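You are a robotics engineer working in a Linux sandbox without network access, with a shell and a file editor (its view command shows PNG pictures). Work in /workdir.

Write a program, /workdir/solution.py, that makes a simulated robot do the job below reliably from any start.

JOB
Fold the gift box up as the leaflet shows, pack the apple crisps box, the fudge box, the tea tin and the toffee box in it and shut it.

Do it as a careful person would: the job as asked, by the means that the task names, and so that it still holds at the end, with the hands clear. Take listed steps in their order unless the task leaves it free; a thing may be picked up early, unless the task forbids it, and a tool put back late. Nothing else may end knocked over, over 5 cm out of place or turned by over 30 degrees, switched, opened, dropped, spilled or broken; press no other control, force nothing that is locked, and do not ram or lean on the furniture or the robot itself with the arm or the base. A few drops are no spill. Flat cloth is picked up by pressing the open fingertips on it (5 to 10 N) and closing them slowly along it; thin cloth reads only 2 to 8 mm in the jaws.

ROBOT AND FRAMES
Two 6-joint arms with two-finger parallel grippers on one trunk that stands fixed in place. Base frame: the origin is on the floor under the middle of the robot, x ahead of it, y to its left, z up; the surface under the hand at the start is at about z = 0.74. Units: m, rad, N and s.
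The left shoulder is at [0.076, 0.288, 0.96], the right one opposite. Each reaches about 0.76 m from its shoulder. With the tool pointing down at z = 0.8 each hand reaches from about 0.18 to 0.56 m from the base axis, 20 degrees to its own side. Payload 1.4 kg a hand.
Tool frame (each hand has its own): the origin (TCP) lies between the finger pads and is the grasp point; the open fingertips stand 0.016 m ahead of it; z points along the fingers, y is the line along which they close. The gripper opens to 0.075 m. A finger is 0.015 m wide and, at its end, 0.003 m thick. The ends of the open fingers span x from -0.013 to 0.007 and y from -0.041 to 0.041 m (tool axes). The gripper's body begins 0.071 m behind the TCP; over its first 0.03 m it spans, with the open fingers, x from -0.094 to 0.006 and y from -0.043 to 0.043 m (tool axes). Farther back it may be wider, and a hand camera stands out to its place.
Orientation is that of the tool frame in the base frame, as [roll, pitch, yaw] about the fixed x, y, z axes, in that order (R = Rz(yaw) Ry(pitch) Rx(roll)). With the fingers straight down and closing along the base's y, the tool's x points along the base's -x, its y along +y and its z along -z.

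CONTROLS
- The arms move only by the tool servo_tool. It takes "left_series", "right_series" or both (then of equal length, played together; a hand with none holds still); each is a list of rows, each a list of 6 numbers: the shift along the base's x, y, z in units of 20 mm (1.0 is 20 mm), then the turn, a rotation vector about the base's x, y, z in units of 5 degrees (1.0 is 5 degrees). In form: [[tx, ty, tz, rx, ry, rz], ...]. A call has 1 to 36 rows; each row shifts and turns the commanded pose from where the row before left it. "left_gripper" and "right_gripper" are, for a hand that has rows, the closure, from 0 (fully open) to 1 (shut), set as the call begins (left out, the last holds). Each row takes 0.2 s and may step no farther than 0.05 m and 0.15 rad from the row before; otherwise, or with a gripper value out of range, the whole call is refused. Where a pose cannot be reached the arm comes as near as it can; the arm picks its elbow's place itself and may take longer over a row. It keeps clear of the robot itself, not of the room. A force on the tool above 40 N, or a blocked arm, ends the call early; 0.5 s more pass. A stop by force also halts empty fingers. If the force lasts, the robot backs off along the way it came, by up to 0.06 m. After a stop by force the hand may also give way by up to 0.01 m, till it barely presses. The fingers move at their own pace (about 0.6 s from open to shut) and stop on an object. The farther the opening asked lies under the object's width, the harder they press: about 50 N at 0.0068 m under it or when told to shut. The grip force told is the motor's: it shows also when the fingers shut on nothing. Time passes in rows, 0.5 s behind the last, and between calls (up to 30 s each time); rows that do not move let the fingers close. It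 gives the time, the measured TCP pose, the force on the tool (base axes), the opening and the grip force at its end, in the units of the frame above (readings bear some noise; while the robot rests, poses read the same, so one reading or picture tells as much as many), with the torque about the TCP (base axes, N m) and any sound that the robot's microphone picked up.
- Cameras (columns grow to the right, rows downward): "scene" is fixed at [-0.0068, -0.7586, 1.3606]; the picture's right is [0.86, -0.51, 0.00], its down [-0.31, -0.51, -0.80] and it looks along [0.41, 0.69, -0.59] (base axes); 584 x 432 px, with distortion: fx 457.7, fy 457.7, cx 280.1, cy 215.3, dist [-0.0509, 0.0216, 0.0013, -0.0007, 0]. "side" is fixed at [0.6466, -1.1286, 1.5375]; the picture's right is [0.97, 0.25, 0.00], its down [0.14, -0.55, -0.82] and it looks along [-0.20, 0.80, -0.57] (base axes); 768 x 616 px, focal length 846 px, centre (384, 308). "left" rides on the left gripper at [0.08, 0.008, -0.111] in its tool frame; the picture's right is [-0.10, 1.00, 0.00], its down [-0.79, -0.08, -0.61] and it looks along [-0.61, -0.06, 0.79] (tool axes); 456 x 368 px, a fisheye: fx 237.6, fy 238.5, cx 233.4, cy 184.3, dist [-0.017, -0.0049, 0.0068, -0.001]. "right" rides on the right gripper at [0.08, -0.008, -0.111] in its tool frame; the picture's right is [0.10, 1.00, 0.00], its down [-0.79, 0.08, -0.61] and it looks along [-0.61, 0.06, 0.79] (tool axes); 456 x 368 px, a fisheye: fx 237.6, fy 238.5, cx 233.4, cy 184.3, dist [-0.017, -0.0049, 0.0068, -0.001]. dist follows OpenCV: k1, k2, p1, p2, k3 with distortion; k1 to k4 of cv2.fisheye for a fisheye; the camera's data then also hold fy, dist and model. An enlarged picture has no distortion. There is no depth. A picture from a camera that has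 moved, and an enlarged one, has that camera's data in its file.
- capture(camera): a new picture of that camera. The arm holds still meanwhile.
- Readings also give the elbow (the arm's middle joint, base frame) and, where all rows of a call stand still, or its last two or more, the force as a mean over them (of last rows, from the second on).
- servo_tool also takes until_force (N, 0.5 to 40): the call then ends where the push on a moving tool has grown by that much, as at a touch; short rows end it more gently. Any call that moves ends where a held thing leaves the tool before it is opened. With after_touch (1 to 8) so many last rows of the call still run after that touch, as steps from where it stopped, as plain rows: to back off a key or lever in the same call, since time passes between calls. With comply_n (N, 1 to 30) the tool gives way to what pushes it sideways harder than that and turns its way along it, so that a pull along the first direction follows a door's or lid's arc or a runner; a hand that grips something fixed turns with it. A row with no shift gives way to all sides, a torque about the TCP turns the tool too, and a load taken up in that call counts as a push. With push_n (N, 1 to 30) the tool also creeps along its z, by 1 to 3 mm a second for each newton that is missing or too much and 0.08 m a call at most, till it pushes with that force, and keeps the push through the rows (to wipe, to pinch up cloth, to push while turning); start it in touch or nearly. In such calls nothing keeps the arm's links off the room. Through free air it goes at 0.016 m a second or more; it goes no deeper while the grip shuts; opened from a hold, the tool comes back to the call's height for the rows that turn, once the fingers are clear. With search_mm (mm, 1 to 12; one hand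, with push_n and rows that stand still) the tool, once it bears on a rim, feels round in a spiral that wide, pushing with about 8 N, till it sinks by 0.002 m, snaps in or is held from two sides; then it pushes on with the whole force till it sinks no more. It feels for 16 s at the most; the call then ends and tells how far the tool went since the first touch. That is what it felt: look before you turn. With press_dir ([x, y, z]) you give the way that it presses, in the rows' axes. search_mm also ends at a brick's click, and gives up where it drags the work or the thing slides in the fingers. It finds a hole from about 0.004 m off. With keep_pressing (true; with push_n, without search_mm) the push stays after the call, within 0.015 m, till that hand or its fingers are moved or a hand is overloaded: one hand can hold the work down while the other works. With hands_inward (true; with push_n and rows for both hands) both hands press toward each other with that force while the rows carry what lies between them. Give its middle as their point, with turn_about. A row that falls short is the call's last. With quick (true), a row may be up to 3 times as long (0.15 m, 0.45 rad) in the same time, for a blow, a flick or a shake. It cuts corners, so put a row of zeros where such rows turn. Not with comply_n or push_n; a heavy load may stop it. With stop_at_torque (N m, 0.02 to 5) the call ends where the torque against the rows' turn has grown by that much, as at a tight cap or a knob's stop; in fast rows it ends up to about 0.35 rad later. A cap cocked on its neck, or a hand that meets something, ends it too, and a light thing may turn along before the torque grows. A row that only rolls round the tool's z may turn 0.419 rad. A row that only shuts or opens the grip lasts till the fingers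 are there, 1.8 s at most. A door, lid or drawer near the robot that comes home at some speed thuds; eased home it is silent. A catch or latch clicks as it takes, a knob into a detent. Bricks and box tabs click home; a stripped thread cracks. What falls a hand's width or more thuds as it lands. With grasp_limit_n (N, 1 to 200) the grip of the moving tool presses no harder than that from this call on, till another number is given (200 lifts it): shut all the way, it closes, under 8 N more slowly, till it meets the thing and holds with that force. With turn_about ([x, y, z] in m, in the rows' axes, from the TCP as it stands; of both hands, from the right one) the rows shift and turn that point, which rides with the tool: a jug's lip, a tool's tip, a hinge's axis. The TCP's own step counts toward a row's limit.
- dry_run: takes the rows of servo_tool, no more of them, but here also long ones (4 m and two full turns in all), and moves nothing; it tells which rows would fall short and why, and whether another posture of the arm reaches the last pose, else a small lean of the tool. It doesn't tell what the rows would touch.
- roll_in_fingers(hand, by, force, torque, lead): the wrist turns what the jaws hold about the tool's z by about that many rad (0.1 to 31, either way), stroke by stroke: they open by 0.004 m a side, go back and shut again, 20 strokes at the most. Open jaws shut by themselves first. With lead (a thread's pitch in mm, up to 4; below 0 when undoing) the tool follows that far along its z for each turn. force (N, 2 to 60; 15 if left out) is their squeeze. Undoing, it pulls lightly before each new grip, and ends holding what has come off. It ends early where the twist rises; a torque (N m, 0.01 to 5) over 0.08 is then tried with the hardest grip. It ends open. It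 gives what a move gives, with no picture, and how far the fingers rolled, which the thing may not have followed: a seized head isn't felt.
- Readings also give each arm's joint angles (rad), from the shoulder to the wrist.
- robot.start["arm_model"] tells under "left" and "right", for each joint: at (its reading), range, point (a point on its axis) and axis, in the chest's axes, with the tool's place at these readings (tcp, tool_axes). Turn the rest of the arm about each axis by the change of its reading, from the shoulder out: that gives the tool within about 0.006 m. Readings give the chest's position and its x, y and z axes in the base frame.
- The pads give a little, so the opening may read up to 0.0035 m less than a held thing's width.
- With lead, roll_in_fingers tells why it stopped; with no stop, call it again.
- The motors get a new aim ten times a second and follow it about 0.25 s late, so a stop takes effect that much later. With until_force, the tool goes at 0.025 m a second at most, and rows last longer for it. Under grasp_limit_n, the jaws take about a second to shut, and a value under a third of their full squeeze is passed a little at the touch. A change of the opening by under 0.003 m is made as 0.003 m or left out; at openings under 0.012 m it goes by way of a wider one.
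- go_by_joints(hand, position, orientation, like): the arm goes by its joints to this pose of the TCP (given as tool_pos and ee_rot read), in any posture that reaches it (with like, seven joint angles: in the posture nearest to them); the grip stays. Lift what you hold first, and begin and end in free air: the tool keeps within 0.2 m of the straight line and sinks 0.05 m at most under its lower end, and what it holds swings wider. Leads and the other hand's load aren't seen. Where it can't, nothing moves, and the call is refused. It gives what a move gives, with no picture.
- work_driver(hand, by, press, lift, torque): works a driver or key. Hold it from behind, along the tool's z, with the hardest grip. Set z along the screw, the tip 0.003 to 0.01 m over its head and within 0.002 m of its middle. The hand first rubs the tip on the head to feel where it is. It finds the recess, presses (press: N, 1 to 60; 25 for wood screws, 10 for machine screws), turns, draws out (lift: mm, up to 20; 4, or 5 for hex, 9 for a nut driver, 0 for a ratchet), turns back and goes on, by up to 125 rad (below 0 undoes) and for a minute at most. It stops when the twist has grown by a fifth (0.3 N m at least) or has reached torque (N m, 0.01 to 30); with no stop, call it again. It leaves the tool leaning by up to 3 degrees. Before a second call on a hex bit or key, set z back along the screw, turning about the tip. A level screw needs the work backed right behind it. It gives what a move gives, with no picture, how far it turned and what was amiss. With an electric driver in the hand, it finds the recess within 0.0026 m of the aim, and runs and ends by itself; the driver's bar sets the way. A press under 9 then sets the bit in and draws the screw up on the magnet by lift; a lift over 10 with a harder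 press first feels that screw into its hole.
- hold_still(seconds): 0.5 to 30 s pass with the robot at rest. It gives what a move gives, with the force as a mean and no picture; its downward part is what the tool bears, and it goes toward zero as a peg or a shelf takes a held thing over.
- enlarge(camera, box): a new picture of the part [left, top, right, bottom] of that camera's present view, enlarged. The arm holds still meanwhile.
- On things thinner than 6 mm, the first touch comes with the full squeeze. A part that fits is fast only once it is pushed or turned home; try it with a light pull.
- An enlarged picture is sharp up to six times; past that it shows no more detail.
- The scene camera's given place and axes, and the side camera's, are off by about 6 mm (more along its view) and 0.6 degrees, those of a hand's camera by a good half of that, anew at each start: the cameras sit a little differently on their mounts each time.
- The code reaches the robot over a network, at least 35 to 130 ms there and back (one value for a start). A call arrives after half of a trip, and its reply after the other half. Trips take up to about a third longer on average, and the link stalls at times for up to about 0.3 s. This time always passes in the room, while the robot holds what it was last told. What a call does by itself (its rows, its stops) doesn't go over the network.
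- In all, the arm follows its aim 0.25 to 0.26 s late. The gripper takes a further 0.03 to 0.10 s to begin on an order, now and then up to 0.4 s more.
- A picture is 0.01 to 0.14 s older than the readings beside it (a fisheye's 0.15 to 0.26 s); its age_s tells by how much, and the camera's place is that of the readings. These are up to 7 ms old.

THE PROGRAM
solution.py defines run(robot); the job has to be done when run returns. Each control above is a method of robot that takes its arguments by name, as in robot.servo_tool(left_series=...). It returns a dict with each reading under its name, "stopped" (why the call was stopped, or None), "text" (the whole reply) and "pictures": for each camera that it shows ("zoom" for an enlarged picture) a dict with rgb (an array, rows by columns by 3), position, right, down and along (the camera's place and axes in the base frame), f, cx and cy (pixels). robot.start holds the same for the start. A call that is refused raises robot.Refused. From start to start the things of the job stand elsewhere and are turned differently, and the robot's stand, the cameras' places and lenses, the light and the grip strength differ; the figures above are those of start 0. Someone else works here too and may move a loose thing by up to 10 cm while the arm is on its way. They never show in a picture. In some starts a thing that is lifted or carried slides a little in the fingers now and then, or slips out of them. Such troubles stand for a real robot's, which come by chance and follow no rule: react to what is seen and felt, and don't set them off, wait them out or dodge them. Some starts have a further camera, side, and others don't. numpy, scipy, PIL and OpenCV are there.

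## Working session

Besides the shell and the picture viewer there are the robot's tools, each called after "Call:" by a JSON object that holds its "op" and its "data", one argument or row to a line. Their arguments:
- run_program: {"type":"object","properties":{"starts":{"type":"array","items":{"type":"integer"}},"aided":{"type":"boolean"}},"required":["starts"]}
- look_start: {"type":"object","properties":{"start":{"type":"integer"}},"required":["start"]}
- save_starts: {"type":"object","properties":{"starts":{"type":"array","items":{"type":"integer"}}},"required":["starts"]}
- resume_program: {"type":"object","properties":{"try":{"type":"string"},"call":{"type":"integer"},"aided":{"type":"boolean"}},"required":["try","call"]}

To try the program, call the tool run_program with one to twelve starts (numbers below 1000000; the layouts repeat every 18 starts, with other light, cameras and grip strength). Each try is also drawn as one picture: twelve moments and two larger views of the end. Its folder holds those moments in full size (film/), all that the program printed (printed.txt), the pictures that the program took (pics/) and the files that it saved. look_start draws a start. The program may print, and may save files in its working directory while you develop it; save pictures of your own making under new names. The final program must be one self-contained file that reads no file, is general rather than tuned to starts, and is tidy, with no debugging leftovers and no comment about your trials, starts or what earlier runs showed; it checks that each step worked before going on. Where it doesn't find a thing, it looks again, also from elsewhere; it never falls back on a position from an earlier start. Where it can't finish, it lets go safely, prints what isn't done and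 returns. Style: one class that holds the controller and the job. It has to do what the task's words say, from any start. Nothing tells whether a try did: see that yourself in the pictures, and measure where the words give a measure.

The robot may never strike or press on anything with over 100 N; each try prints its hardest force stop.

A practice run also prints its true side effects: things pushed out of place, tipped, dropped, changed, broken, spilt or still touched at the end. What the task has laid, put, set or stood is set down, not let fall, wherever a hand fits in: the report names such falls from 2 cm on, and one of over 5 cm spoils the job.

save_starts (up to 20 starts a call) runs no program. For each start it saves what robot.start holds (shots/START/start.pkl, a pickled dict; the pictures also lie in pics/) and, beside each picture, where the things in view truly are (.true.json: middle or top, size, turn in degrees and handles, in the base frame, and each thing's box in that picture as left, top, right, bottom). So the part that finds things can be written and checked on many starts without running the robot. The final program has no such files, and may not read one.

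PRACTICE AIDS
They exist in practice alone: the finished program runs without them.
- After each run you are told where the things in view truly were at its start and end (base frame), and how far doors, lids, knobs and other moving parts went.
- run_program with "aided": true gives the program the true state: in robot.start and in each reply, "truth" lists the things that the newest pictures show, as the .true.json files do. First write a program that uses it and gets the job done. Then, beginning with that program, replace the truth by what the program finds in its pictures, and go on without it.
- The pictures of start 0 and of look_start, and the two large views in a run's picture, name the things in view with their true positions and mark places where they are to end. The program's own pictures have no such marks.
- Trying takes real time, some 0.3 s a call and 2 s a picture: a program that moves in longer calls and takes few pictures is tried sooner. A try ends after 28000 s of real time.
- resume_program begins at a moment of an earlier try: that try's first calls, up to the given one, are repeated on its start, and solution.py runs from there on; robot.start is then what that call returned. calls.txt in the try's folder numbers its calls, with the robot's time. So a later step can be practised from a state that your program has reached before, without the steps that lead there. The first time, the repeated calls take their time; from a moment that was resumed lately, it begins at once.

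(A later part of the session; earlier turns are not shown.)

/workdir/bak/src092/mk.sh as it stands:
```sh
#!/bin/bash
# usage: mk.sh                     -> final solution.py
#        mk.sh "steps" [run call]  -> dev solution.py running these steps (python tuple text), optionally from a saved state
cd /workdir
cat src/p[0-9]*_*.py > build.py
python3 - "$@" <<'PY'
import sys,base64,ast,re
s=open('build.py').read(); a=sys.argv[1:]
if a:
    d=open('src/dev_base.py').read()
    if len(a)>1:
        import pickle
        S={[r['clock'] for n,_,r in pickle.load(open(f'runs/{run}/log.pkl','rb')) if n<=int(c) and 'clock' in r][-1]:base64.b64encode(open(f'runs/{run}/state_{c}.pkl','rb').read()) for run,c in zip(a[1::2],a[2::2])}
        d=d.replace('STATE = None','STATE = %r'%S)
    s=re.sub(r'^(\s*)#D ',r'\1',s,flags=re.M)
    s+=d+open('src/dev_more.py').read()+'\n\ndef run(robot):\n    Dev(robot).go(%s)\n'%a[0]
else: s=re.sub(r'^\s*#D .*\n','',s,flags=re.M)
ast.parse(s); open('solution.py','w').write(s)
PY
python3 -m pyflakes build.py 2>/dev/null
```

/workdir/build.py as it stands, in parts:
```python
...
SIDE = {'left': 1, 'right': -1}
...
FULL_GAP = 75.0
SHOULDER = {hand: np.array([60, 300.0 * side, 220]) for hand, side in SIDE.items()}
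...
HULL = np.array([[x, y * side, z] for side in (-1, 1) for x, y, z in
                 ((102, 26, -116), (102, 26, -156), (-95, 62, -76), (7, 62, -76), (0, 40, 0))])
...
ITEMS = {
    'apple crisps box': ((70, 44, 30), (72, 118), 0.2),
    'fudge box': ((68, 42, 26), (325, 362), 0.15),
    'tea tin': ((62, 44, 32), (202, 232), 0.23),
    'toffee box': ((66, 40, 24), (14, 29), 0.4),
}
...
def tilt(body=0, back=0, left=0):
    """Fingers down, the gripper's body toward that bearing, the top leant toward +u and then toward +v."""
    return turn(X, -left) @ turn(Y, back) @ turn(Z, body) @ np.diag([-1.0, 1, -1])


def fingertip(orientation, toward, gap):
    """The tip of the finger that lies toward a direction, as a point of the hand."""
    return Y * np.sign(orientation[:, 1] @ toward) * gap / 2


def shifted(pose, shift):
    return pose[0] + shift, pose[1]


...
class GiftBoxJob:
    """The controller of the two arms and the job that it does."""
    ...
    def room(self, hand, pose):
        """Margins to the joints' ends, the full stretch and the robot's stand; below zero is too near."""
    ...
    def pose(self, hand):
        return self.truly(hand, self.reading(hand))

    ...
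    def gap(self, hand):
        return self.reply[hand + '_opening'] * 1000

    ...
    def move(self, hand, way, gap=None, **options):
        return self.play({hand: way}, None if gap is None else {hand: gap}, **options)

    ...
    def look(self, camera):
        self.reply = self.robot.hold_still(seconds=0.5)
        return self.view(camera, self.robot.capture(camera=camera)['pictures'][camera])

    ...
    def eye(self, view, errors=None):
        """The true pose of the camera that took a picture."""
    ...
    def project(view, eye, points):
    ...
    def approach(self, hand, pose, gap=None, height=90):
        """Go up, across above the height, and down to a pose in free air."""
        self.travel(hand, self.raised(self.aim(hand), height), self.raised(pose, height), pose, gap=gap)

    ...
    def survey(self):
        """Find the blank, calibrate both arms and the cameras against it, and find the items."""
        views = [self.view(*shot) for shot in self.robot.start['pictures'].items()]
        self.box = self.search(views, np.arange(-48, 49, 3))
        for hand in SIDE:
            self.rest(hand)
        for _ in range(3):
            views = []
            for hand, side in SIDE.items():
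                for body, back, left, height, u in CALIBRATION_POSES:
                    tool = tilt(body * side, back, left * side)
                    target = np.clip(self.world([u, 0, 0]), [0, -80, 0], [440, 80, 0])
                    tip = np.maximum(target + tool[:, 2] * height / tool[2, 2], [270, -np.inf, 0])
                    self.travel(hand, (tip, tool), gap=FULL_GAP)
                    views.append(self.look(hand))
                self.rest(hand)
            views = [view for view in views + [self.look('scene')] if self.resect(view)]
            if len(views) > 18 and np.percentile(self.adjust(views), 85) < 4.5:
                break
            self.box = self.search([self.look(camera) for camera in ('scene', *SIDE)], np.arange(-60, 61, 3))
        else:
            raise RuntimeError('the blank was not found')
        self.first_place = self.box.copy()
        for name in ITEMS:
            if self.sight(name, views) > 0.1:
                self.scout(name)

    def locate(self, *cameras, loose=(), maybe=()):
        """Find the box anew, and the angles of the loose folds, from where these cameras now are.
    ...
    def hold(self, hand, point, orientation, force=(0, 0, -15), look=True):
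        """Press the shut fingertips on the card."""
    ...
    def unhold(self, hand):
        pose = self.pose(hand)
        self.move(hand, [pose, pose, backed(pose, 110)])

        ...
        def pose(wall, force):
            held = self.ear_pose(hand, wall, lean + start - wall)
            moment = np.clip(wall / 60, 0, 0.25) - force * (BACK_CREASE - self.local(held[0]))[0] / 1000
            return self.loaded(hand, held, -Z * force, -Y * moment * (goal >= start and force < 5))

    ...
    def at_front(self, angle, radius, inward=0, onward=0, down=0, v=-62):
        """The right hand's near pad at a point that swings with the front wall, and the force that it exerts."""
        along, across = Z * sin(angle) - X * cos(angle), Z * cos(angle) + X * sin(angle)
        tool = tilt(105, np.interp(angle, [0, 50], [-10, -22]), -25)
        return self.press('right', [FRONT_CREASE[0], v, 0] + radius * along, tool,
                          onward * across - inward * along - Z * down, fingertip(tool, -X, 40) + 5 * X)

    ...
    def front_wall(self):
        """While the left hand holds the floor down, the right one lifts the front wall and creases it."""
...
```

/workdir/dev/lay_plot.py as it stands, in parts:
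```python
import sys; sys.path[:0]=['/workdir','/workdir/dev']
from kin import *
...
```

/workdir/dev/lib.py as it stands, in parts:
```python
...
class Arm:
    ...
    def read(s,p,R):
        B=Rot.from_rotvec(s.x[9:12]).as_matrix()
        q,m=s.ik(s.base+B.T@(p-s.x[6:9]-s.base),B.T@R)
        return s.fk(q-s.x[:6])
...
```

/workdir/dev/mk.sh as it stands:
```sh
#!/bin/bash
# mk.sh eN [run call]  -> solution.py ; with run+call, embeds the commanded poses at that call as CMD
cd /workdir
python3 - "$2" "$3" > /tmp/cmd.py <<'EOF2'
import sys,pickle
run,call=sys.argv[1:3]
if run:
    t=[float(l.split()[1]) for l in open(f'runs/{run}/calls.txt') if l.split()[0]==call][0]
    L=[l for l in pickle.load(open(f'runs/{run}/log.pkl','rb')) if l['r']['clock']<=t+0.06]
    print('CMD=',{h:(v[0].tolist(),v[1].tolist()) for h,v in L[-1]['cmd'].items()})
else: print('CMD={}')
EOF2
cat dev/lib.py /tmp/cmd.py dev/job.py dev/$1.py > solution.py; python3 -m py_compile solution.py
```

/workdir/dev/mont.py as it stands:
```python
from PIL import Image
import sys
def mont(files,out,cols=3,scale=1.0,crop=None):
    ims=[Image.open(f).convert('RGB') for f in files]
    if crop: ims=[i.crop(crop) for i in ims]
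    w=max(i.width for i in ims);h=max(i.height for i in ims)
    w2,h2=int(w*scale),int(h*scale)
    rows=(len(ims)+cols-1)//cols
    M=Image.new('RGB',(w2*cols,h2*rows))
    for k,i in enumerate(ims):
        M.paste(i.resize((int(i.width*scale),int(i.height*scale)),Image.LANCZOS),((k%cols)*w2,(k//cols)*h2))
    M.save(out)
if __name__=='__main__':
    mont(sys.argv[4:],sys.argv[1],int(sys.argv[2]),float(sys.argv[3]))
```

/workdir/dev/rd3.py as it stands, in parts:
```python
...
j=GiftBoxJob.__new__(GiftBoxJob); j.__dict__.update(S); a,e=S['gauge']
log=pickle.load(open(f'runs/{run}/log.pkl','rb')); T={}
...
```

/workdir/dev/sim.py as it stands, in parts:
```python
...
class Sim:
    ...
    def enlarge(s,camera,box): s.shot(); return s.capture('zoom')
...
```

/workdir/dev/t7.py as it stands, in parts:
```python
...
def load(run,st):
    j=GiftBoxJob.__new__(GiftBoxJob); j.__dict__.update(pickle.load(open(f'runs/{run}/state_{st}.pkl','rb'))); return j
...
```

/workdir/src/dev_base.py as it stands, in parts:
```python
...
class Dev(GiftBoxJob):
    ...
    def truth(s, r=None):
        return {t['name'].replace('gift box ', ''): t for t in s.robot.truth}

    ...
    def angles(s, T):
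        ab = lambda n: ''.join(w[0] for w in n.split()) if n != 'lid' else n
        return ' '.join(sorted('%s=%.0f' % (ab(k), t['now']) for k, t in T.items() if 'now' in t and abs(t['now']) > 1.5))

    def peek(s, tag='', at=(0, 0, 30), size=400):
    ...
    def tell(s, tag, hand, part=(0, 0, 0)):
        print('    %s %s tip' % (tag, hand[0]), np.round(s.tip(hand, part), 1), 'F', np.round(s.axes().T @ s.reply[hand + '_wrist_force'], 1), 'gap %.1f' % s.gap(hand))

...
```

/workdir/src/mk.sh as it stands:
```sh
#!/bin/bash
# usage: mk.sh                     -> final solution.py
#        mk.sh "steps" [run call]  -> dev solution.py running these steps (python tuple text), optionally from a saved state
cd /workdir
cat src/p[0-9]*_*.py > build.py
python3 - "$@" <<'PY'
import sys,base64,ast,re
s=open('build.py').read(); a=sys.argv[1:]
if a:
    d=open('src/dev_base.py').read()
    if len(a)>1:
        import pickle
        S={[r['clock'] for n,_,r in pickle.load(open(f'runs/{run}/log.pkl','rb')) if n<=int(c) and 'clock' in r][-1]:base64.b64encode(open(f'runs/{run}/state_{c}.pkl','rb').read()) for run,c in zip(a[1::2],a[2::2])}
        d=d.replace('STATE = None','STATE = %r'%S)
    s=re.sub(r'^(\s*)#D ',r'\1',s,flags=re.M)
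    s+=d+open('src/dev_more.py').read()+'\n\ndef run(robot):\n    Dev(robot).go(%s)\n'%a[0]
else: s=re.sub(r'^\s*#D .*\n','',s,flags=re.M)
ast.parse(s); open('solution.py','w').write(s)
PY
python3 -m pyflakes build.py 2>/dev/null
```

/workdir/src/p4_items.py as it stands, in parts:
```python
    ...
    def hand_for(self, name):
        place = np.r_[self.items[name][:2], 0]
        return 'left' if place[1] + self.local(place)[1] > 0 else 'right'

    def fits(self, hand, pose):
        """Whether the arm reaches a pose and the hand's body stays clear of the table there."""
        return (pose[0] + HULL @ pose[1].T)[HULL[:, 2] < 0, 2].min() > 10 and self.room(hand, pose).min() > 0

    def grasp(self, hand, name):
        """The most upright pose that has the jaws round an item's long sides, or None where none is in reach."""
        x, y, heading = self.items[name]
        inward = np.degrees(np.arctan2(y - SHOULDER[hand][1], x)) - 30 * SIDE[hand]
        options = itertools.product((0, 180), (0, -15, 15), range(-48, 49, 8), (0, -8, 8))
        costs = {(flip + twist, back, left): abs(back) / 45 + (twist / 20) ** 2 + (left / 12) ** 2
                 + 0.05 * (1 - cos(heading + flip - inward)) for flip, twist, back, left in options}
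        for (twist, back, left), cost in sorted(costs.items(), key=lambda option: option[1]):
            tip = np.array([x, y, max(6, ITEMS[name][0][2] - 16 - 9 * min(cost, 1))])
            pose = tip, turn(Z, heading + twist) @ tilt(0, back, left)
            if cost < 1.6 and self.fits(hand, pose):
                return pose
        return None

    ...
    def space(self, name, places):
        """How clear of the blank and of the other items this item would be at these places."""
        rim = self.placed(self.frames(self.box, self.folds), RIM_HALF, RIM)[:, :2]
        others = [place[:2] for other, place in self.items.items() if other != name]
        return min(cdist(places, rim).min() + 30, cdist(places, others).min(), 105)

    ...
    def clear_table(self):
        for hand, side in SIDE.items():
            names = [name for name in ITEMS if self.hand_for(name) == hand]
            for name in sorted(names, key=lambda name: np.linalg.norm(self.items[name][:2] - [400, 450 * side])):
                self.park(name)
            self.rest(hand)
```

```bash
cd /workdir; cat dev/rd3.py; head -c 1500 runs/093_start16/printed.txt; ls runs/093_start16 | head -50
```

```text
"""rd3.py run c0 c1 [hand]: measured poses in the true box frame (nearest truth)"""
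import sys,pickle,glob; sys.path[:0]=['/workdir']
import numpy as np
from build import *
run,c0,c1=sys.argv[1],int(sys.argv[2]),int(sys.argv[3]); hands=sys.argv[4:] or SIDE
st=sorted(glob.glob(f'runs/{run}/state_*.pkl'))
if st: S=pickle.load(open(st[0],'rb'))
else:
    import re,base64; S=pickle.loads(base64.b64decode(eval(re.search(r'STATE = (b.*?)  #',open(f'runs/{run}/solution.py').read()).group(1))))
j=GiftBoxJob.__new__(GiftBoxJob); j.__dict__.update(S); a,e=S['gauge']
log=pickle.load(open(f'runs/{run}/log.pkl','rb')); T={}
for n,name,r in log:
    for t in (r.get('truth') or []) if name in('capture','enlarge') else []:
        if t['name']=='gift box':
            p=np.array([t['centre'][0]*1000,t['centre'][1]*1000,(t['yaw']+270)%360-180]); T[n]=np.r_[e[:2]+turn(Z,e[2]-a[2])[:2,:2]@(p-a)[:2],p[2]+e[2]-a[2]]
for n,name,r in log:
    if c0<=n<=c1 and 'left_tool_pos' in r:
        j.reply=r; j.box=T[min(T,key=lambda k:abs(k-n-0.4))]
        for h in hands:
            z=-j.axes().T@j.pose(h)[1][:,2]
            print(n,h[0],'tip',j.tip(h).round(1),'palm',j.tip(h,PALM_EDGE).round(1),'lean %.0f %.0f'%(np.degrees(np.arctan2(z[0],np.hypot(z[1],z[2]))),np.degrees(np.arctan2(z[1],z[2]))),'F',np.round(j.axes().T@r[h+'_wrist_force']),'gap %.1f %.0fN'%(j.gap(h),r[h+'_grip_force']),'CLICK' if 'click' in r['text'] else '')
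  [250] fit r n 125 399 -11 -13.5 moved -1 1 -0.2  | err 0.2 0.1 -0.2 bw=45 lbe=89 rbe=91
  [253] front edge: bw=45 lbe=89 rbe=91 | err 1 0 0.8 tilt 0 gaps 0.0 40.3
    at r tip [-99.9 -43.5   8.4] F [-8.4 -3.2  7.2] gap 40.3
  [255] front up: bw=45 lbe=89 rbe=91 | err 1 0 0.8 tilt 0 gaps 0.0 39.5
    at r tip [-53.4 -59.1  58.1] F [-2.2 -1.9  0.1] gap 39.5
  [259] fit r n 111 401 -13 -13.4 moved 1 -2 0.1 front=1(2) | err -0.3 2.2 0.7 bw=45 lbe=89 rbe=91
  [262] front edge: bw=45 lbe=89 rbe=91 | err 1 2 0.7 tilt 0 gaps 0.0 40.0
    at r tip [-100.7  -42.8    8.7] F [-9.2 -2.5  7.7] gap 40.0
  [264] front up: bw=44 lbe=89 rbe=91 | err 1 2 0.7 tilt 0 gaps 0.0 39.5
    at r tip [-53.9 -58.9  58. ] F [-0.9 -0.6  0.3] gap 39.5
  [268] fit r n 122 402 -14 -13.0 moved 1 -1 0.4 front=2(2) | err 0.0 3.2 0.3 bw=44 lbe=89 rbe=91
  [271] front edge: bw=44 lbe=89 rbe=91 | err 0 2 0.3 tilt 0 gaps 0.0 40.3
    at r tip [-101.   -43.     8.8] F [-8.  -0.   3.1] gap 40.3
  [273] front up: bw=44 lbe=89 rbe=91 | err 0 2 0.3 tilt 0 gaps 0.0 39.5
    at r tip [-54.3 -58.6  58.6] F [-0.1  0.3 -0.9] gap 39.5
  [277] fit r n 124 402 -15 -12.8 moved 0 -0 0.3 front=2(2) | err -0.4 3.7 0.0 bw=44 lbe=89 rbe=91
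  [280] front edge: bw=44 lbe=89 rbe=91 | err 1 3 1.0 tilt 0 gaps 0.0 40.0
    at r tip [-101.4  -42.7    8.4] F [-8.  -2.4  6.8] gap 40.0
  [282] front up: bw=44 lbe=89 rbe=91 | err 1 3 1.0 tilt 0 gaps 0.0 39.5
    at r tip [-54.5 -58.4  59. ] F [-1.4 -2.8 -0.2] gap 39.5
  [286] fit r n 122 402 -calls.txt
film
film.png
fit_250_right.png
fit_259_right.png
fit_268_right.png
fit_277_right.png
fit_286_right.png
fit_295_right.png
fit_304_right.png
log.pkl
peek_253.jpg
peek_255.jpg
peek_262.jpg
peek_264.jpg
peek_271.jpg
peek_273.jpg
peek_280.jpg
peek_282.jpg
peek_289.jpg
peek_291.jpg
peek_298.jpg
peek_300.jpg
peek_307.jpg
peek_309.jpg
peek_311.jpg
pics
printed.txt
solution.py
state_245.pkl
views_250.pkl
views_259.pkl
views_268.pkl
views_277.pkl
views_286.pkl
views_295.pkl
views_304.pkl
```

```bash
cd /workdir; python3 dev/rd3.py 093_start16 248 256 right; python3 dev/mont.py /tmp/m.png 2 0.8 runs/093_start16/peek_253.jpg runs/093_start16/peek_255.jpg; echo; python3 - <<'E'
import sys,pickle,glob; sys.path[:0]=['/workdir']
from build import *
S=pickle.load(open('runs/094_start3/state_81.pkl','rb')); j=GiftBoxJob.__new__(GiftBoxJob); j.__dict__.update(S)
for n,name,r in pickle.load(open('runs/094_start3/log.pkl','rb')):
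    if (132<=n<=186) and name=='servo_tool':
        j.reply=r; p,R=j.pose('right'); print(n,p.round(1),'z',(-R[:,2]).round(2),'y',R[:,1].round(2),'F',np.round(r['right_wrist_force']),'gap %.1f %.1fN'%(j.gap('right'),r['right_grip_force']),r['clock'])
E
```

```text
248 r tip [-113.8  -58.5  130.4] palm [-119.9  -97.1  203.9] lean -5 -24 F [-0. -1.  1.] gap 74.5 0N 
249 r tip [-113.8  -58.4  130.5] palm [-119.9  -97.   204. ] lean -5 -24 F [ 0. -2. -1.] gap 74.5 0N 
251 r tip [-115.7  -37.5   19.2] palm [-123.4  -77.1   92. ] lean -6 -25 F [ 1. -0.  1.] gap 39.5 0N 
252 r tip [-101.6  -42.5    8.4] palm [-116.5  -80.7   80.8] lean -11 -24 F [-8. -3.  7.] gap 40.3 3N 
254 r tip [-55.3 -58.8  58.1] palm [-88.8 -90.6 127.3] lean -25 -20 F [-2. -2.  0.] gap 39.5 0N 
256 r tip [-94.4 -37.5  77.9] palm [-124.4  -75.1  145.8] lean -22 -25 F [-1.  1. -0.] gap 39.5 0N 

133 [ 720.4 -524.6   45.7] z [-0.67  0.23  0.71] y [-0.67  0.23 -0.7 ] F [ 2. -1.  1.] gap 0.0 42.0N 223.3
134 [ 617.8 -489.2   26.8] z [-0.67  0.23  0.71] y [-0.67  0.22 -0.71] F [ 3. -0.  2.] gap 0.0 41.5N 229.5
135 [ 613.7 -487.3   61. ] z [-0.66  0.23  0.72] y [-0.68  0.23 -0.69] F [ 0.  0. -1.] gap 0.0 41.7N 231.3
136 [ 596.2 -474.1  126.3] z [-0.16  0.12  0.98] y [-0.98 -0.15 -0.14] F [ 3. -0.  1.] gap 75.0 0.0N 235.3
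139 [ 614.  -480.    51.8] z [-0.18  0.25  0.95] y [-0.98 -0.16 -0.14] F [ 0.  0. -0.] gap 75.0 0.0N 238.7
142 [ 615.  -481.7   40.6] z [-0.19  0.25  0.95] y [-0.97 -0.17 -0.15] F [-1.  1.  0.] gap 75.0 0.0N 240.9
143 [ 619.8 -488.8   10.1] z [-0.18  0.25  0.95] y [-0.98 -0.17 -0.14] F [-3.  2.  2.] gap 75.0 0.0N 242.3
144 [ 620.  -489.3    9.8] z [-0.18  0.25  0.95] y [-0.98 -0.17 -0.13] F [-7.  3.  2.] gap 75.0 0.0N 243.1
145 [ 620.7 -489.9    9.9] z [-0.18  0.25  0.95] y [-0.98 -0.17 -0.13] F [-3.  3.  4.] gap 75.0 0.0N 243.9
146 [ 624.9 -494.1    8.6] z [-0.19  0.26  0.95] y [-0.97 -0.18 -0.15] F [-1.  1.  2.] gap 41.8 5.8N 248.1
147 [ 624.9 -494.2    8.6] z [-0.19  0.26  0.95] y [-0.97 -0.18 -0.15] F [-1.  2.  2.] gap 41.8 6.1N 250.1
150 [ 611.6 -480.1   47.4] z [-0.18  0.25  0.95] y [-0.98 -0.17 -0.14] F [ 9. -1. -2.] gap 13.9 0.0N 253.6
151 [ 609.2 -477.5   45. ] z [-0.17  0.25  0.95] y [-0.98 -0.18 -0.13] F [-1. -0. -0.] gap 0.0 13.7N 254.4
152 [ 349.2 -470.2   54.5] z [0.04 0.31 0.95] y [-0.83  0.54 -0.14] F [0. 1. 0.] gap 0.0 13.7N 257.5
153 [ 353.8 -434.4  156.3] z [0.05 0.31 0.95] y [-0.83  0.55 -0.14] F [-0. -1. -1.] gap 74.4 0.1N 259.1
156 [ 600.5 -441.9  118.8] z [-0.09  0.4   0.91] y [-0.98 -0.2  -0.01] F [4. 0. 1.] gap 74.4 0.1N 264.1
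159 [ 608.2 -464.9   40.1] z [-0.1   0.52  0.85] y [-0.98 -0.19  0.  ] F [ 1.  0. -1.] gap 74.4 0.1N 267.6
162 [ 609.1 -472.6   38.9] z [-0.1   0.52  0.85] y [-0.98 -0.18 -0.  ] F [-1.  0.  0.] gap 74.4 0.1N 269.8
163 [ 620.4 -491.4   24.8] z [-0.13  0.52  0.84] y [-0.98 -0.19 -0.04] F [-1.  1.  4.] gap 74.4 0.1N 271.2
164 [ 623.9 -492.3   25.1] z [-0.14  0.52  0.84] y [-0.98 -0.18 -0.05] F [-1.  1.  3.] gap 39.7 7.0N 275.6
165 [ 623.9 -492.3   25.1] z [-0.14  0.52  0.84] y [-0.98 -0.18 -0.05] F [-1.  0.  4.] gap 39.7 7.1N 277.5
168 [ 621.9 -493.    25.2] z [-0.14  0.53  0.84] y [-0.98 -0.18 -0.05] F [0. 0. 4.] gap 74.7 0.0N 280.1
169 [ 605.7 -462.5   52.7] z [-0.09  0.51  0.85] y [-0.98 -0.18  0.01] F [-9.  0.  0.] gap 74.7 0.1N 281.6
170 [ 602.3 -462.8  117.4] z [-0.17  0.25  0.95] y [-0.98 -0.16 -0.14] F [ 2. -1. -1.] gap 74.7 0.0N 283.8
173 [ 618.1 -479.3   52.9] z [-0.18  0.25  0.95] y [-0.98 -0.17 -0.14] F [-0. -0.  0.] gap 74.7 0.1N 287.3
176 [ 617.5 -481.2   40.6] z [-0.17  0.25  0.95] y [-0.98 -0.17 -0.13] F [-2.  1.  0.] gap 74.7 0.1N 289.5
177 [ 625.1 -490.4   10.4] z [-0.18  0.25  0.95] y [-0.98 -0.17 -0.14] F [1. 1. 2.] gap 74.7 0.5N 290.9
178 [ 625.4 -490.8   10.1] z [-0.18  0.25  0.95] y [-0.98 -0.17 -0.14] F [-2.  2.  2.] gap 74.7 0.3N 291.6
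179 [ 625.4 -490.9    9.9] z [-0.18  0.25  0.95] y [-0.98 -0.17 -0.14] F [-3.  1.  3.] gap 74.7 0.3N 292.4
180 [ 627.6 -493.4    8.4] z [-0.18  0.26  0.95] y [-0.98 -0.17 -0.14] F [0. 1. 2.] gap 41.8 4.2N 296.6
181 [ 627.6 -493.5    8.4] z [-0.18  0.26  0.95] y [-0.98 -0.17 -0.14] F [0. 1. 2.] gap 41.8 3.7N 298.6
184 [ 613.4 -480.4   43.4] z [-0.15  0.24  0.96] y [-0.98 -0.16 -0.11] F [ 0. -1. -2.] gap 39.7 6.8N 301.6
185 [ 345.  -469.6   49.8] z [0.06 0.3  0.95] y [-0.83  0.55 -0.12] F [ 2.  0. -2.] gap 39.7 6.9N 304.7
186 [ 348.  -472.7   17.2] z [0.05 0.32 0.95] y [-0.83  0.54 -0.14] F [-1.  1.  6.] gap 40.3 6.3N 306.8
```

View /tmp/m.png

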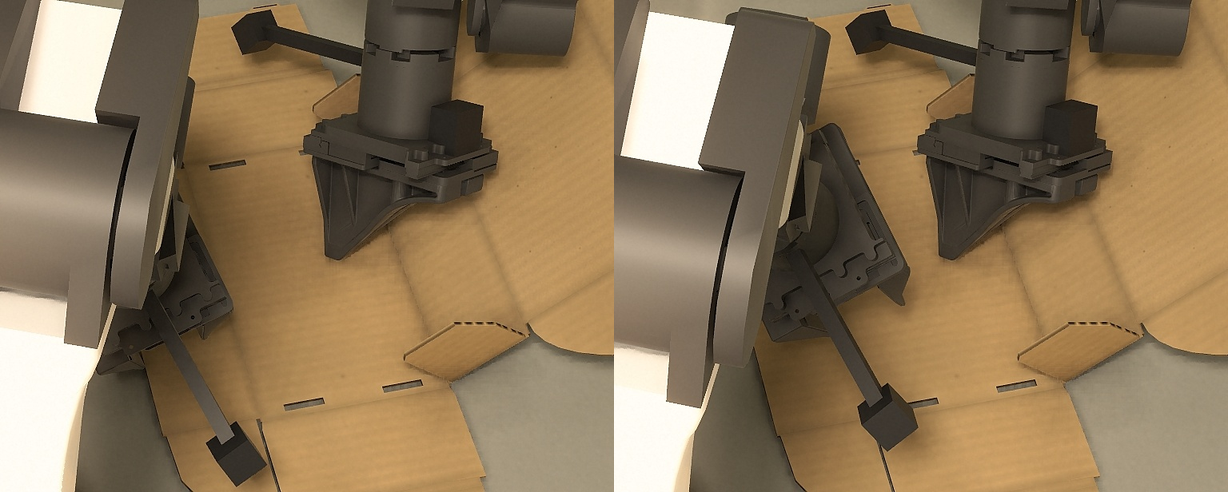

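```bash
cd /workdir; cat > dev/ed.py <<'E'
def sub(f,a,b,n=1):
    f='/workdir/src/'+f; s=open(f).read(); assert s.count(a)>=1,(f,a); s=s.replace(a,b) if n==0 else s.replace(a,b,n); open(f,'w').write(s)
def cut(f,start,end,new):
    f='/workdir/src/'+f; s=open(f).read(); i=s.index(start); k=s.index(end,i) if end else len(s); open(f,'w').write(s[:i]+new+s[k:])
E
python3 - <<'E'
import sys; sys.path[:0]=['/workdir/dev']
from ed import *
cut('p4_items.py','    def fits(','    def grasp(','''    def neighbours(self, name):
        return [place[:2] for other, place in self.items.items() if other != name]

    def fits(self, hand, name, pose):
        """Whether the arm reaches a pose at an item, with the hand's body clear of the table and the other items."""
        hull = pose[0] + HULL[HULL[:, 2] < 0] @ pose[1].T
        floor = np.where(cdist(hull[:, :2], self.neighbours(name)).min(axis=1) < 85, 40, 10)
        return (hull[:, 2] > floor).all() and self.room(hand, pose).min() > 0

''')
sub('p4_items.py','self.fits(hand, pose)','self.fits(hand, name, pose)',0)
sub('p4_items.py','cost < 1.6','cost < 1.05')
sub('p4_items.py',"""        others = [place[:2] for other, place in self.items.items() if other != name]
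        return min(cdist(places, rim).min() + 30, cdist(places, others).min(), 105)""","""        return min(cdist(places, rim).min() + 30, cdist(places, self.neighbours(name)).min(), 105)""")
sub('p4_items.py',"""        for hand, side in SIDE.items():
            names = [name for name in ITEMS if self.hand_for(name) == hand]
            for name in sorted(names, key=lambda name: np.linalg.norm(self.items[name][:2] - [400, 450 * side])):""","""        for hand in SIDE:
            names = [name for name in ITEMS if self.hand_for(name) == hand]
            for name in sorted(names, key=lambda name: np.linalg.norm(self.items[name][:2] - SHOULDER[hand][:2])):""")
E
cat > src/dev_more.py <<'E'

    def eyeshot(s, tag, hand='right', part=(0, 0, 0), w=45):
        v = s.look(hand)
        tip, tool = s.pose(hand)
        x, y = s.project(v, s.eye(v), tip + tool @ np.asarray(part, float))
        r = s.robot.enlarge(camera=hand, box=[int(x - w), int(y - w * .8), int(x + w), int(y + w * .8)])
        print('  [%d] eye %s' % (s.robot.n, tag), s.angles(s.truth()))
        s.tell('pad', hand, part)
        cv2.imwrite('eye_%03d.jpg' % s.robot.n, list(r['pictures'].values())[0]['rgb'][..., ::-1])

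    def e1(s):
        s.hold('left', [16, 2, 4], tilt(-55, 9, 35), (-5, 0, -22), look=False)
        s.approach('right', shifted(s.at_front(0, 72), Z * 125), FULL_GAP, height=110)
        s.locate('right')
        push = lambda *a, **k: s.at_front(*a, **k, v=-45)
        part = fingertip(tilt(105, -10, -25), -X, 40) + 5 * X
        s.move('right', [shifted(push(0, 73), Z * 12)] * 2, 40, step=25)
        for tag, way in (('down', [push(2, 73)] + [push(0, 73, down=6)] * 2), ('in', [push(0, 63, down=3)] * 2),
                         ('3', [push(0, 62, 3, down=3.5)]), ('6', [push(0, 62, 6, down=3.5)]), ('9', [push(0, 62, 9, down=3.5)] * 2),
                         ('a4', [push(a, 62, 8, 1.5) for a in (0, 4)]), ('a12', [push(a, 62, 8, 1.6) for a in (8, 12)])):
            s.move('right', way, step=6 if tag[0] == 'a' else 15)
            s.eyeshot(tag, part=part)
E
bash src/mk.sh "'e1'" 092_start16 245
```

```text
(no output)
```

Call:
{"op": "resume_program", "data": {
  "try": "092_start16",
  "call": 245,
  "aided": true
}}

```text
start 16: the program ran to its end; ended at 483 s after 34 calls; force stops 0; side effects: gift box is still touched; gift box front is still touched; picture: runs/095_start16/film.png
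truly, at the start (base frame, m): gift box middle [0.248, 0.049, 0.741], turned -69.0 degrees; apple crisps box middle [0.44, 0.392, 0.755], turned 29.0 degrees; gift box inside top [0.252, 0.051, 0.743], turned -69.0 degrees; fudge box middle [0.281, 0.407, 0.753], turned 106.0 degrees; tea tin middle [0.544, -0.263, 0.756], turned 13.0 degrees; toffee box middle [0.259, -0.307, 0.752], turned -44.0 degrees; gift box left lid wing middle [0.379, 0.224, 0.741], turned to 0.0 degrees (shut 90.0, open 0.0); gift box left back ear middle [0.287, 0.201, 0.741], turned to 0.0 degrees (shut 90.0, open 0.0); gift box lid middle [0.42, 0.116, 0.741], turned to -0.0 degrees (shut 90.0, open 0.0); gift box back wall middle [0.335, 0.083, 0.741], turned to -0.0 degrees (shut 90.0, open 0.0); gift box left outer wall middle [0.199, 0.175, 0.741], turned to 0.0 degrees (shut 90.0, open 0.0); gift box left wall top middle [0.186, 0.207, 0.741], turned to 0.0 degrees (shut 90.0, open 0.0); gift box tuck flap middle [0.502, 0.148, 0.741], turned to -0.0 degrees (shut 90.0, open 0.0); gift box left inner wall middle [0.174, 0.239, 0.741], turned to 0.0 degrees (shut 90.0, open 0.0); gift box right lid wing middle [0.463, 0.009, 0.741], turned to 0.0 degrees (shut 90.0, open 0.0); gift box left front ear middle [0.116, 0.135, 0.741], turned to -0.0 degrees (shut 90.0, open 0.0)
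truly, at the end (base frame, m): gift box middle [0.403, -0.015, 0.741], turned -103.0 degrees; apple crisps box middle [0.364, 0.47, 0.755], turned -55.0 degrees; gift box inside top [0.407, -0.016, 0.743], turned -103.0 degrees; fudge box middle [0.467, 0.443, 0.753], turned -56.0 degrees; tea tin middle [0.405, -0.446, 0.756], turned 53.0 degrees; toffee box middle [0.302, -0.444, 0.752], turned 55.0 degrees; gift box front wall middle [0.313, 0.006, 0.745], turned to 5.7 degrees (shut 90.0, open 0.0); gift box back wall middle [0.485, -0.035, 0.764], turned to 44.8 degrees (shut 90.0, open 0.0); gift box right front ear middle [0.285, -0.118, 0.745], turned to 0.1 degrees (shut 90.0, open 0.0); gift box left back ear middle [0.489, 0.068, 0.782], turned to 88.6 degrees (shut 90.0, open 0.0); gift box right back ear middle [0.442, -0.127, 0.782], turned to 90.8 degrees (shut 90.0, open 0.0); gift box left outer wall middle [0.435, 0.116, 0.742], turned to 0.0 degrees (shut 90.0, open 0.0); gift box right outer wall middle [0.372, -0.146, 0.742], turned to 0.1 degrees (shut 90.0, open 0.0); gift box lid middle [0.548, -0.05, 0.828], turned to 0.1 degrees (shut 90.0, open 0.0); gift box left wall top middle [0.443, 0.15, 0.742], turned to 0.0 degrees (shut 90.0, open 0.0); gift box left front ear middle [0.344, 0.13, 0.745], turned to 0.0 degrees (shut 90.0, open 0.0)
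truly, parts that move: gift box left lid wing turns from 90 (shut) to 0 (open) degrees: 0 at the start, 0 to 0 on the way, 0 at the end; gift box left back ear turns from 90 (shut) to 0 (open) degrees: 0 at the start, 0 to 88.6 on the way, 88.6 at the end; gift box lid turns from 90 (shut) to 0 (open) degrees: -0 at the start, -0 to 0.1 on the way, 0.1 at the end; gift box back wall turns from 90 (shut) to 0 (open) degrees: -0 at the start, -0 to 44.8 on the way, 44.8 at the end; gift box left outer wall turns from 90 (shut) to 0 (open) degrees: 0 at the start, 0 to 0 on the way, 0 at the end; gift box left wall top turns from 90 (shut) to 0 (open) degrees: 0 at the start, 0 to 0 on the way, 0 at the end; gift box tuck flap turns from 90 (shut) to 0 (open) degrees: -0 at the start, -0 to -0 on the way, 0 at the end; gift box left inner wall turns from 90 (shut) to 0 (open) degrees: 0 at the start, 0 to 0 on the way, 0 at the end
  [250] fit r n 124 399 -11 -13.5 moved -1 1 -0.2  | err 0.2 -0.2 -0.3 bw=45 lbe=89 rbe=91
  [255] eye down bw=45 lbe=89 rbe=91
    pad r tip [-137.   -50.     0.5] F [ 0.5 -0.5  5.8] gap 39.5
  [259] eye in bw=45 lbe=89 rbe=91
    pad r tip [-135.2  -49.8    0.7] F [-1.5 -1.6 10.2] gap 39.5
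  [263] eye 3 bw=45 lbe=89 rbe=91
    pad r tip [-134.1  -50.3    0.7] F [-5.5 -2.8  9.8] gap 40.0
  [267] eye 6 bw=45 lbe=89 rbe=91
    pad r tip [-119.7  -50.1    1. ] F [-6.  -2.8  8. ] gap 40.0
  [271] eye 9 bw=45 lbe=89 rbe=91
    pad r tip [-118.3  -50.5    1.2] F [-8.9 -3.1  6.4] gap 40.0
  [275] eye a4 bw=45 lbe=89 rbe=91
    pad r tip [-118.2  -49.8    2.2] F [-6.2  0.5 -0.3] gap 40.0
  [279] eye a12 bw=45 fw=6 lbe=89 rbe=91
    pad r tip [-117.9  -50.1    8.4] F [-7.3  1.  -2.3] gap 40.0
== e1  call 279  t=483
```

```bash
cd /workdir; d=$(ls -d runs/*_start16 | tail -1); python3 dev/mont.py /tmp/m.png 4 0.7 $d/eye_*.jpg
```

```text
(no output)
```

View /tmp/m.png

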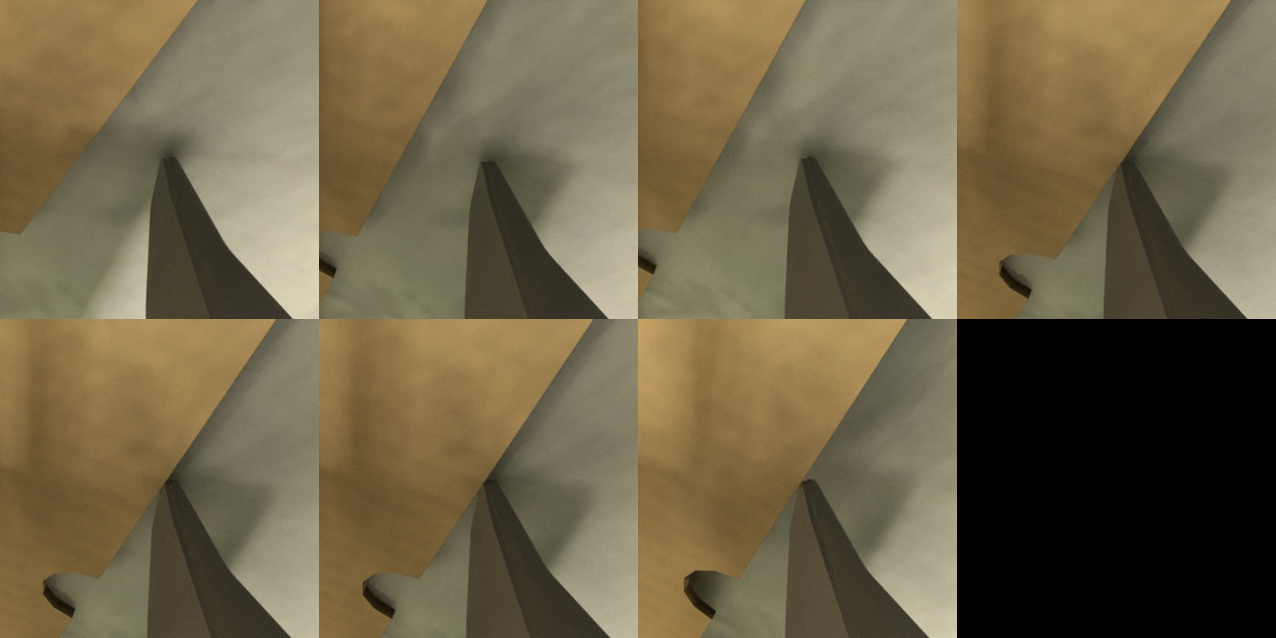

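```bash
cd /workdir; python3 - <<'E'
import sys; sys.path[:0]=['/workdir/dev']
from ed import *
cut('dev_more.py','    def e1(',None,'''    def e1(s):
        s.hold('left', [16, 2, 4], tilt(-55, 9, 35), (-8, 0, -23), look=False)
        s.approach('right', shifted(s.at_front(0, 72), Z * 125), FULL_GAP, height=110)
        s.locate('right')
        push = lambda *a, **k: s.at_front(*a, **k, v=-34)
        part = fingertip(tilt(105, -10, -25), -X, 40) + 5 * X
        s.move('right', [shifted(push(0, 71), Z * 12)] * 2, 40, step=25)
        s.move('right', [push(2, 71)] + [push(0, 71, down=4)] * 2 + [push(0, 62, f, down=3) for f in (3, 6, 9, 12, 15, 15)])
        s.tell('edge', 'right', part)
        for a0 in range(0, 72, 8):
            s.move('right', [push(a, 62, np.interp(a, [20, 70], [15, 9]), min(a / 4, 3)) for a in (a0 + 4, a0 + 8)], step=6)
            s.tell('a%d' % (a0 + 8), 'right', part)
        s.peek('up')
        s.move('right', [push(68, 62), push(55, 85)], step=12)
        s.folds['front'] = 36
        s.unhold('left')
        s.front_wall()
''')
E
bash src/mk.sh "'e1'" 092_start16 245
```

```text
(no output)
```

Call:
{"op": "resume_program", "data": {
  "try": "092_start16",
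  "call": 245,
  "aided": true
}}

```text
start 16: the program ran to its end; ended at 611 s after 85 calls; force stops 0; side effects: gift box is still touched; picture: runs/096_start16/film.png
truly, at the start (base frame, m): gift box middle [0.248, 0.049, 0.741], turned -69.0 degrees; apple crisps box middle [0.44, 0.392, 0.755], turned 29.0 degrees; gift box inside top [0.252, 0.051, 0.743], turned -69.0 degrees; fudge box middle [0.281, 0.407, 0.753], turned 106.0 degrees; tea tin middle [0.544, -0.263, 0.756], turned 13.0 degrees; toffee box middle [0.259, -0.307, 0.752], turned -44.0 degrees; gift box left lid wing middle [0.379, 0.224, 0.741], turned to 0.0 degrees (shut 90.0, open 0.0); gift box left back ear middle [0.287, 0.201, 0.741], turned to 0.0 degrees (shut 90.0, open 0.0); gift box lid middle [0.42, 0.116, 0.741], turned to -0.0 degrees (shut 90.0, open 0.0); gift box back wall middle [0.335, 0.083, 0.741], turned to -0.0 degrees (shut 90.0, open 0.0); gift box left outer wall middle [0.199, 0.175, 0.741], turned to 0.0 degrees (shut 90.0, open 0.0); gift box left wall top middle [0.186, 0.207, 0.741], turned to 0.0 degrees (shut 90.0, open 0.0); gift box tuck flap middle [0.502, 0.148, 0.741], turned to -0.0 degrees (shut 90.0, open 0.0); gift box left inner wall middle [0.174, 0.239, 0.741], turned to 0.0 degrees (shut 90.0, open 0.0); gift box right lid wing middle [0.463, 0.009, 0.741], turned to 0.0 degrees (shut 90.0, open 0.0); gift box left front ear middle [0.116, 0.135, 0.741], turned to -0.0 degrees (shut 90.0, open 0.0)
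truly, at the end (base frame, m): gift box middle [0.407, -0.015, 0.741], turned -101.0 degrees; apple crisps box middle [0.364, 0.47, 0.755], turned -55.0 degrees; gift box inside top [0.411, -0.016, 0.743], turned -101.0 degrees; fudge box middle [0.467, 0.443, 0.753], turned -56.0 degrees; tea tin middle [0.405, -0.446, 0.756], turned 53.0 degrees; toffee box middle [0.302, -0.444, 0.752], turned 55.0 degrees; gift box back wall middle [0.489, -0.031, 0.764], turned to 44.1 degrees (shut 90.0, open 0.0); gift box front wall middle [0.316, 0.003, 0.742], turned to 0.2 degrees (shut 90.0, open 0.0); gift box left back ear middle [0.489, 0.071, 0.782], turned to 88.5 degrees (shut 90.0, open 0.0); gift box right front ear middle [0.292, -0.122, 0.742], turned to 0.1 degrees (shut 90.0, open 0.0); gift box left outer wall middle [0.433, 0.118, 0.742], turned to 0.1 degrees (shut 90.0, open 0.0); gift box right back ear middle [0.45, -0.125, 0.782], turned to 90.7 degrees (shut 90.0, open 0.0); gift box right outer wall middle [0.381, -0.147, 0.742], turned to 0.1 degrees (shut 90.0, open 0.0); gift box lid middle [0.554, -0.044, 0.827], turned to 0.0 degrees (shut 90.0, open 0.0); gift box left front ear middle [0.341, 0.128, 0.742], turned to 0.0 degrees (shut 90.0, open 0.0); gift box left wall top middle [0.44, 0.152, 0.742], turned to 0.0 degrees (shut 90.0, open 0.0)
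truly, parts that move: gift box left lid wing turns from 90 (shut) to 0 (open) degrees: 0 at the start, 0 to 0 on the way, 0 at the end; gift box left back ear turns from 90 (shut) to 0 (open) degrees: 0 at the start, 0 to 88.6 on the way, 88.5 at the end; gift box lid turns from 90 (shut) to 0 (open) degrees: -0 at the start, -0 to 0.1 on the way, 0 at the end; gift box back wall turns from 90 (shut) to 0 (open) degrees: -0 at the start, -0 to 44.8 on the way, 44.1 at the end; gift box left outer wall turns from 90 (shut) to 0 (open) degrees: 0 at the start, 0 to 0.1 on the way, 0.1 at the end; gift box left wall top turns from 90 (shut) to 0 (open) degrees: 0 at the start, 0 to 0 on the way, 0 at the end; gift box tuck flap turns from 90 (shut) to 0 (open) degrees: -0 at the start, -0 to -0 on the way, 0 at the end; gift box left inner wall turns from 90 (shut) to 0 (open) degrees: 0 at the start, 0 to 0 on the way, 0 at the end
ps 0.0 40.0
    at r tip [-99.9 -42.9   8.6] F [-8.4 -3.7  6.8] gap 40.0
  [283] front up: bw=44 lbe=89 rbe=91 | err 1 3 0.9 tilt 0 gaps 0.0 39.5
    at r tip [-53.6 -57.9  59.3] F [-2.  -2.5  0.2] gap 39.5
  [287] fit r n 122 402 -14 -12.2 moved 1 -0 0.5 front=3(3) | err -0.1 3.5 0.4 bw=44 lbe=89 rbe=91
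  [290] front edge: bw=44 lbe=89 rbe=91 | err -0 3 0.4 tilt 0 gaps 0.0 40.0
    at r tip [-101.2  -42.1    8.8] F [-8.9 -2.3  6. ] gap 40.0
  [292] front up: bw=44 lbe=89 rbe=91 | err -0 3 0.4 tilt 0 gaps 0.0 39.5
    at r tip [-53.5 -57.   60.6] F [-0.4 -1.  -0.2] gap 39.5
  [296] fit r n 120 402 -15 -12.0 moved -0 -0 0.1 front=3(3) | err 0.0 3.8 0.3 bw=44 lbe=88 rbe=91
  [299] front edge: bw=44 lbe=88 rbe=91 | err 1 4 0.3 tilt 0 gaps 0.0 40.3
    at r tip [-100.7  -42.6    8.9] F [-8.8 -2.6  7.1] gap 40.3
  [301] front up: bw=44 lbe=88 rbe=91 | err 1 4 0.3 tilt 0 gaps 0.0 39.5
    at r tip [-54.  -57.   60.6] F [-1.9 -3.   0. ] gap 39.5
  [305] fit r n 118 402 -14 -11.7 moved 1 1 0.3 front=3(3) | err 0.2 3.2 0.0 bw=44 lbe=88 rbe=91
  [308] front edge: bw=44 lbe=88 rbe=91 | err 1 3 1.0 tilt 0 gaps 0.0 40.0
    at r tip [-100.7  -42.7    8.8] F [-7.8 -1.8  6.2] gap 40.0
  [310] front up: bw=44 lbe=88 rbe=91 | err 1 3 1.0 tilt 0 gaps 0.0 39.5
    at r tip [-53.7 -58.5  59.3] F [-0.9 -0.2  0.3] gap 39.5
  [314] fit r n 116 403 -16 -11.5 moved 1 -2 0.2 front=5(3) | err 0.6 4.9 0.8 bw=44 lbe=88 rbe=91
  [317] front edge: bw=44 lbe=88 rbe=91 | err 1 5 0.8 tilt 0 gaps 0.0 40.0
    at r tip [-101.6  -42.4    8.8] F [-8.9  1.   7. ] gap 40.0
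  [319] front up: bw=44 lbe=88 rbe=91 | err 1 5 0.8 tilt 0 gaps 0.0 39.5
    at r tip [-54.  -56.6  61.3] F [-0.1 -1.   1. ] gap 39.5
  [323] fit r n 120 403 -15 -11.5 moved 0 0 0.0 front=3(2) | err 0.1 4.4 0.7 bw=44 lbe=88 rbe=91
  [326] front edge: bw=44 lbe=88 rbe=91 | err 0 4 0.7 tilt 0 gaps 0.0 40.3
    at r tip [-101.8  -43.7    8.8] F [-9.6 -1.3  5.4] gap 40.3
  [328] front up: bw=44 lbe=88 rbe=91 | err 0 4 0.7 tilt 0 gaps 0.0 39.5
    at r tip [-55.  -57.9  59.4] F [-0.6 -0.1 -0.6] gap 39.5
Traceback (most recent call last):
  File "solution.py", line 1650, in go
    getattr(s, name)(*args)
    ~~~~~~~~~~~~~~~~^^^^^^^
  File "solution.py", line 1683, in e1
    s.front_wall()
    ~~~~~~~~~~~~^^
  File "solution.py", line 1065, in front_wall
    raise RuntimeError('the front wall could not be raised')
RuntimeError: the front wall could not be raised

  [330] failed: bw=44 lbe=88 rbe=91 | err 0 4 0.7 tilt 0 gaps 0.0 39.5
```

```bash
cd /workdir; d=$(ls -d runs/*_start16 | tail -1); cut -c1-160 $d/printed.txt | head -40
```

```text
  [250] fit r n 124 399 -11 -13.5 moved -2 1 -0.2  | err 0.6 0.4 -0.3 bw=45 lbe=89 rbe=91
    edge r tip [-116.1  -37.5    1.8] F [-14.1  -1.5   6. ] gap 40.8
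    a8 r tip [-114.8  -37.7    5.1] F [-13.2  -1.   -1.4] gap 40.8
    a16 r tip [-52.2 -34.3  40.2] F [ 0.  -0.1 -0.8] gap 39.5
    a24 r tip [-50.1 -39.5  44.8] F [ 0.9  3.2 -2. ] gap 39.5
    a32 r tip [-57.6 -46.   43.5] F [ 0.2 -0.7 -0.3] gap 39.5
    a40 r tip [-62.7 -49.4  44.9] F [ 0.9  0.8 -0.3] gap 39.5
    a48 r tip [-67.3 -53.5  44.7] F [ 0.8 -0.1 -1.1] gap 39.5
    a56 r tip [-70.2 -55.9  44.7] F [-0.   0.6  0.2] gap 39.5
    a64 r tip [-71.3 -57.7  43.9] F [-0.1  1.1  1.6] gap 39.5
    a72 r tip [-69.7 -58.   43.9] F [-0.4  0.1 -0.8] gap 39.5
  [262] up: bw=44 lbe=89 rbe=91 | err 3 -1 0.7 tilt 0 gaps 0.0 39.5
  [269] fit r n 107 400 -14 -12.9 moved 1 -3 0.6 front=3(3) | err 0.9 3.1 0.2 bw=44 lbe=89 rbe=91
  [272] front edge: bw=44 lbe=89 rbe=91 | err 1 3 1.2 tilt 0 gaps 0.0 40.3
    at r tip [-100.6  -42.8    8.5] F [-8.6 -2.9  7.4] gap 40.3
  [274] front up: bw=44 lbe=89 rbe=91 | err 1 3 1.2 tilt 0 gaps 0.0 39.5
    at r tip [-53.3 -56.8  59.6] F [-0.8 -0.5 -1.1] gap 39.5
  [278] fit r n 119 400 -14 -12.6 moved 1 -0 0.3 front=3(3) | err 0.2 3.3 0.9 bw=44 lbe=89 rbe=91
  [281] front edge: bw=44 lbe=89 rbe=91 | err 1 3 0.9 tilt 0 gaps 0.0 40.0
    at r tip [-99.9 -42.9   8.6] F [-8.4 -3.7  6.8] gap 40.0
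  [283] front up: bw=44 lbe=89 rbe=91 | err 1 3 0.9 tilt 0 gaps 0.0 39.5
    at r tip [-53.6 -57.9  59.3] F [-2.  -2.5  0.2] gap 39.5
  [287] fit r n 122 402 -14 -12.2 moved 1 -0 0.5 front=3(3) | err -0.1 3.5 0.4 bw=44 lbe=89 rbe=91
  [290] front edge: bw=44 lbe=89 rbe=91 | err -0 3 0.4 tilt 0 gaps 0.0 40.0
    at r tip [-101.2  -42.1    8.8] F [-8.9 -2.3  6. ] gap 40.0
  [292] front up: bw=44 lbe=89 rbe=91 | err -0 3 0.4 tilt 0 gaps 0.0 39.5
    at r tip [-53.5 -57.   60.6] F [-0.4 -1.  -0.2] gap 39.5
  [296] fit r n 120 402 -15 -12.0 moved -0 -0 0.1 front=3(3) | err 0.0 3.8 0.3 bw=44 lbe=88 rbe=91
  [299] front edge: bw=44 lbe=88 rbe=91 | err 1 4 0.3 tilt 0 gaps 0.0 40.3
    at r tip [-100.7  -42.6    8.9] F [-8.8 -2.6  7.1] gap 40.3
  [301] front up: bw=44 lbe=88 rbe=91 | err 1 4 0.3 tilt 0 gaps 0.0 39.5
    at r tip [-54.  -57.   60.6] F [-1.9 -3.   0. ] gap 39.5
  [305] fit r n 118 402 -14 -11.7 moved 1 1 0.3 front=3(3) | err 0.2 3.2 0.0 bw=44 lbe=88 rbe=91
  [308] front edge: bw=44 lbe=88 rbe=91 | err 1 3 1.0 tilt 0 gaps 0.0 40.0
    at r tip [-100.7  -42.7    8.8] F [-7.8 -1.8  6.2] gap 40.0
  [310] front up: bw=44 lbe=88 rbe=91 | err 1 3 1.0 tilt 0 gaps 0.0 39.5
    at r tip [-53.7 -58.5  59.3] F [-0.9 -0.2  0.3] gap 39.5
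  [314] fit r n 116 403 -16 -11.5 moved 1 -2 0.2 front=5(3) | err 0.6 4.9 0.8 bw=44 lbe=88 rbe=91
  [317] front edge: bw=44 lbe=88 rbe=91 | err 1 5 0.8 tilt 0 gaps 0.0 40.0
    at r tip [-101.6  -42.4    8.8] F [-8.9  1.   7. ] gap 40.0
```

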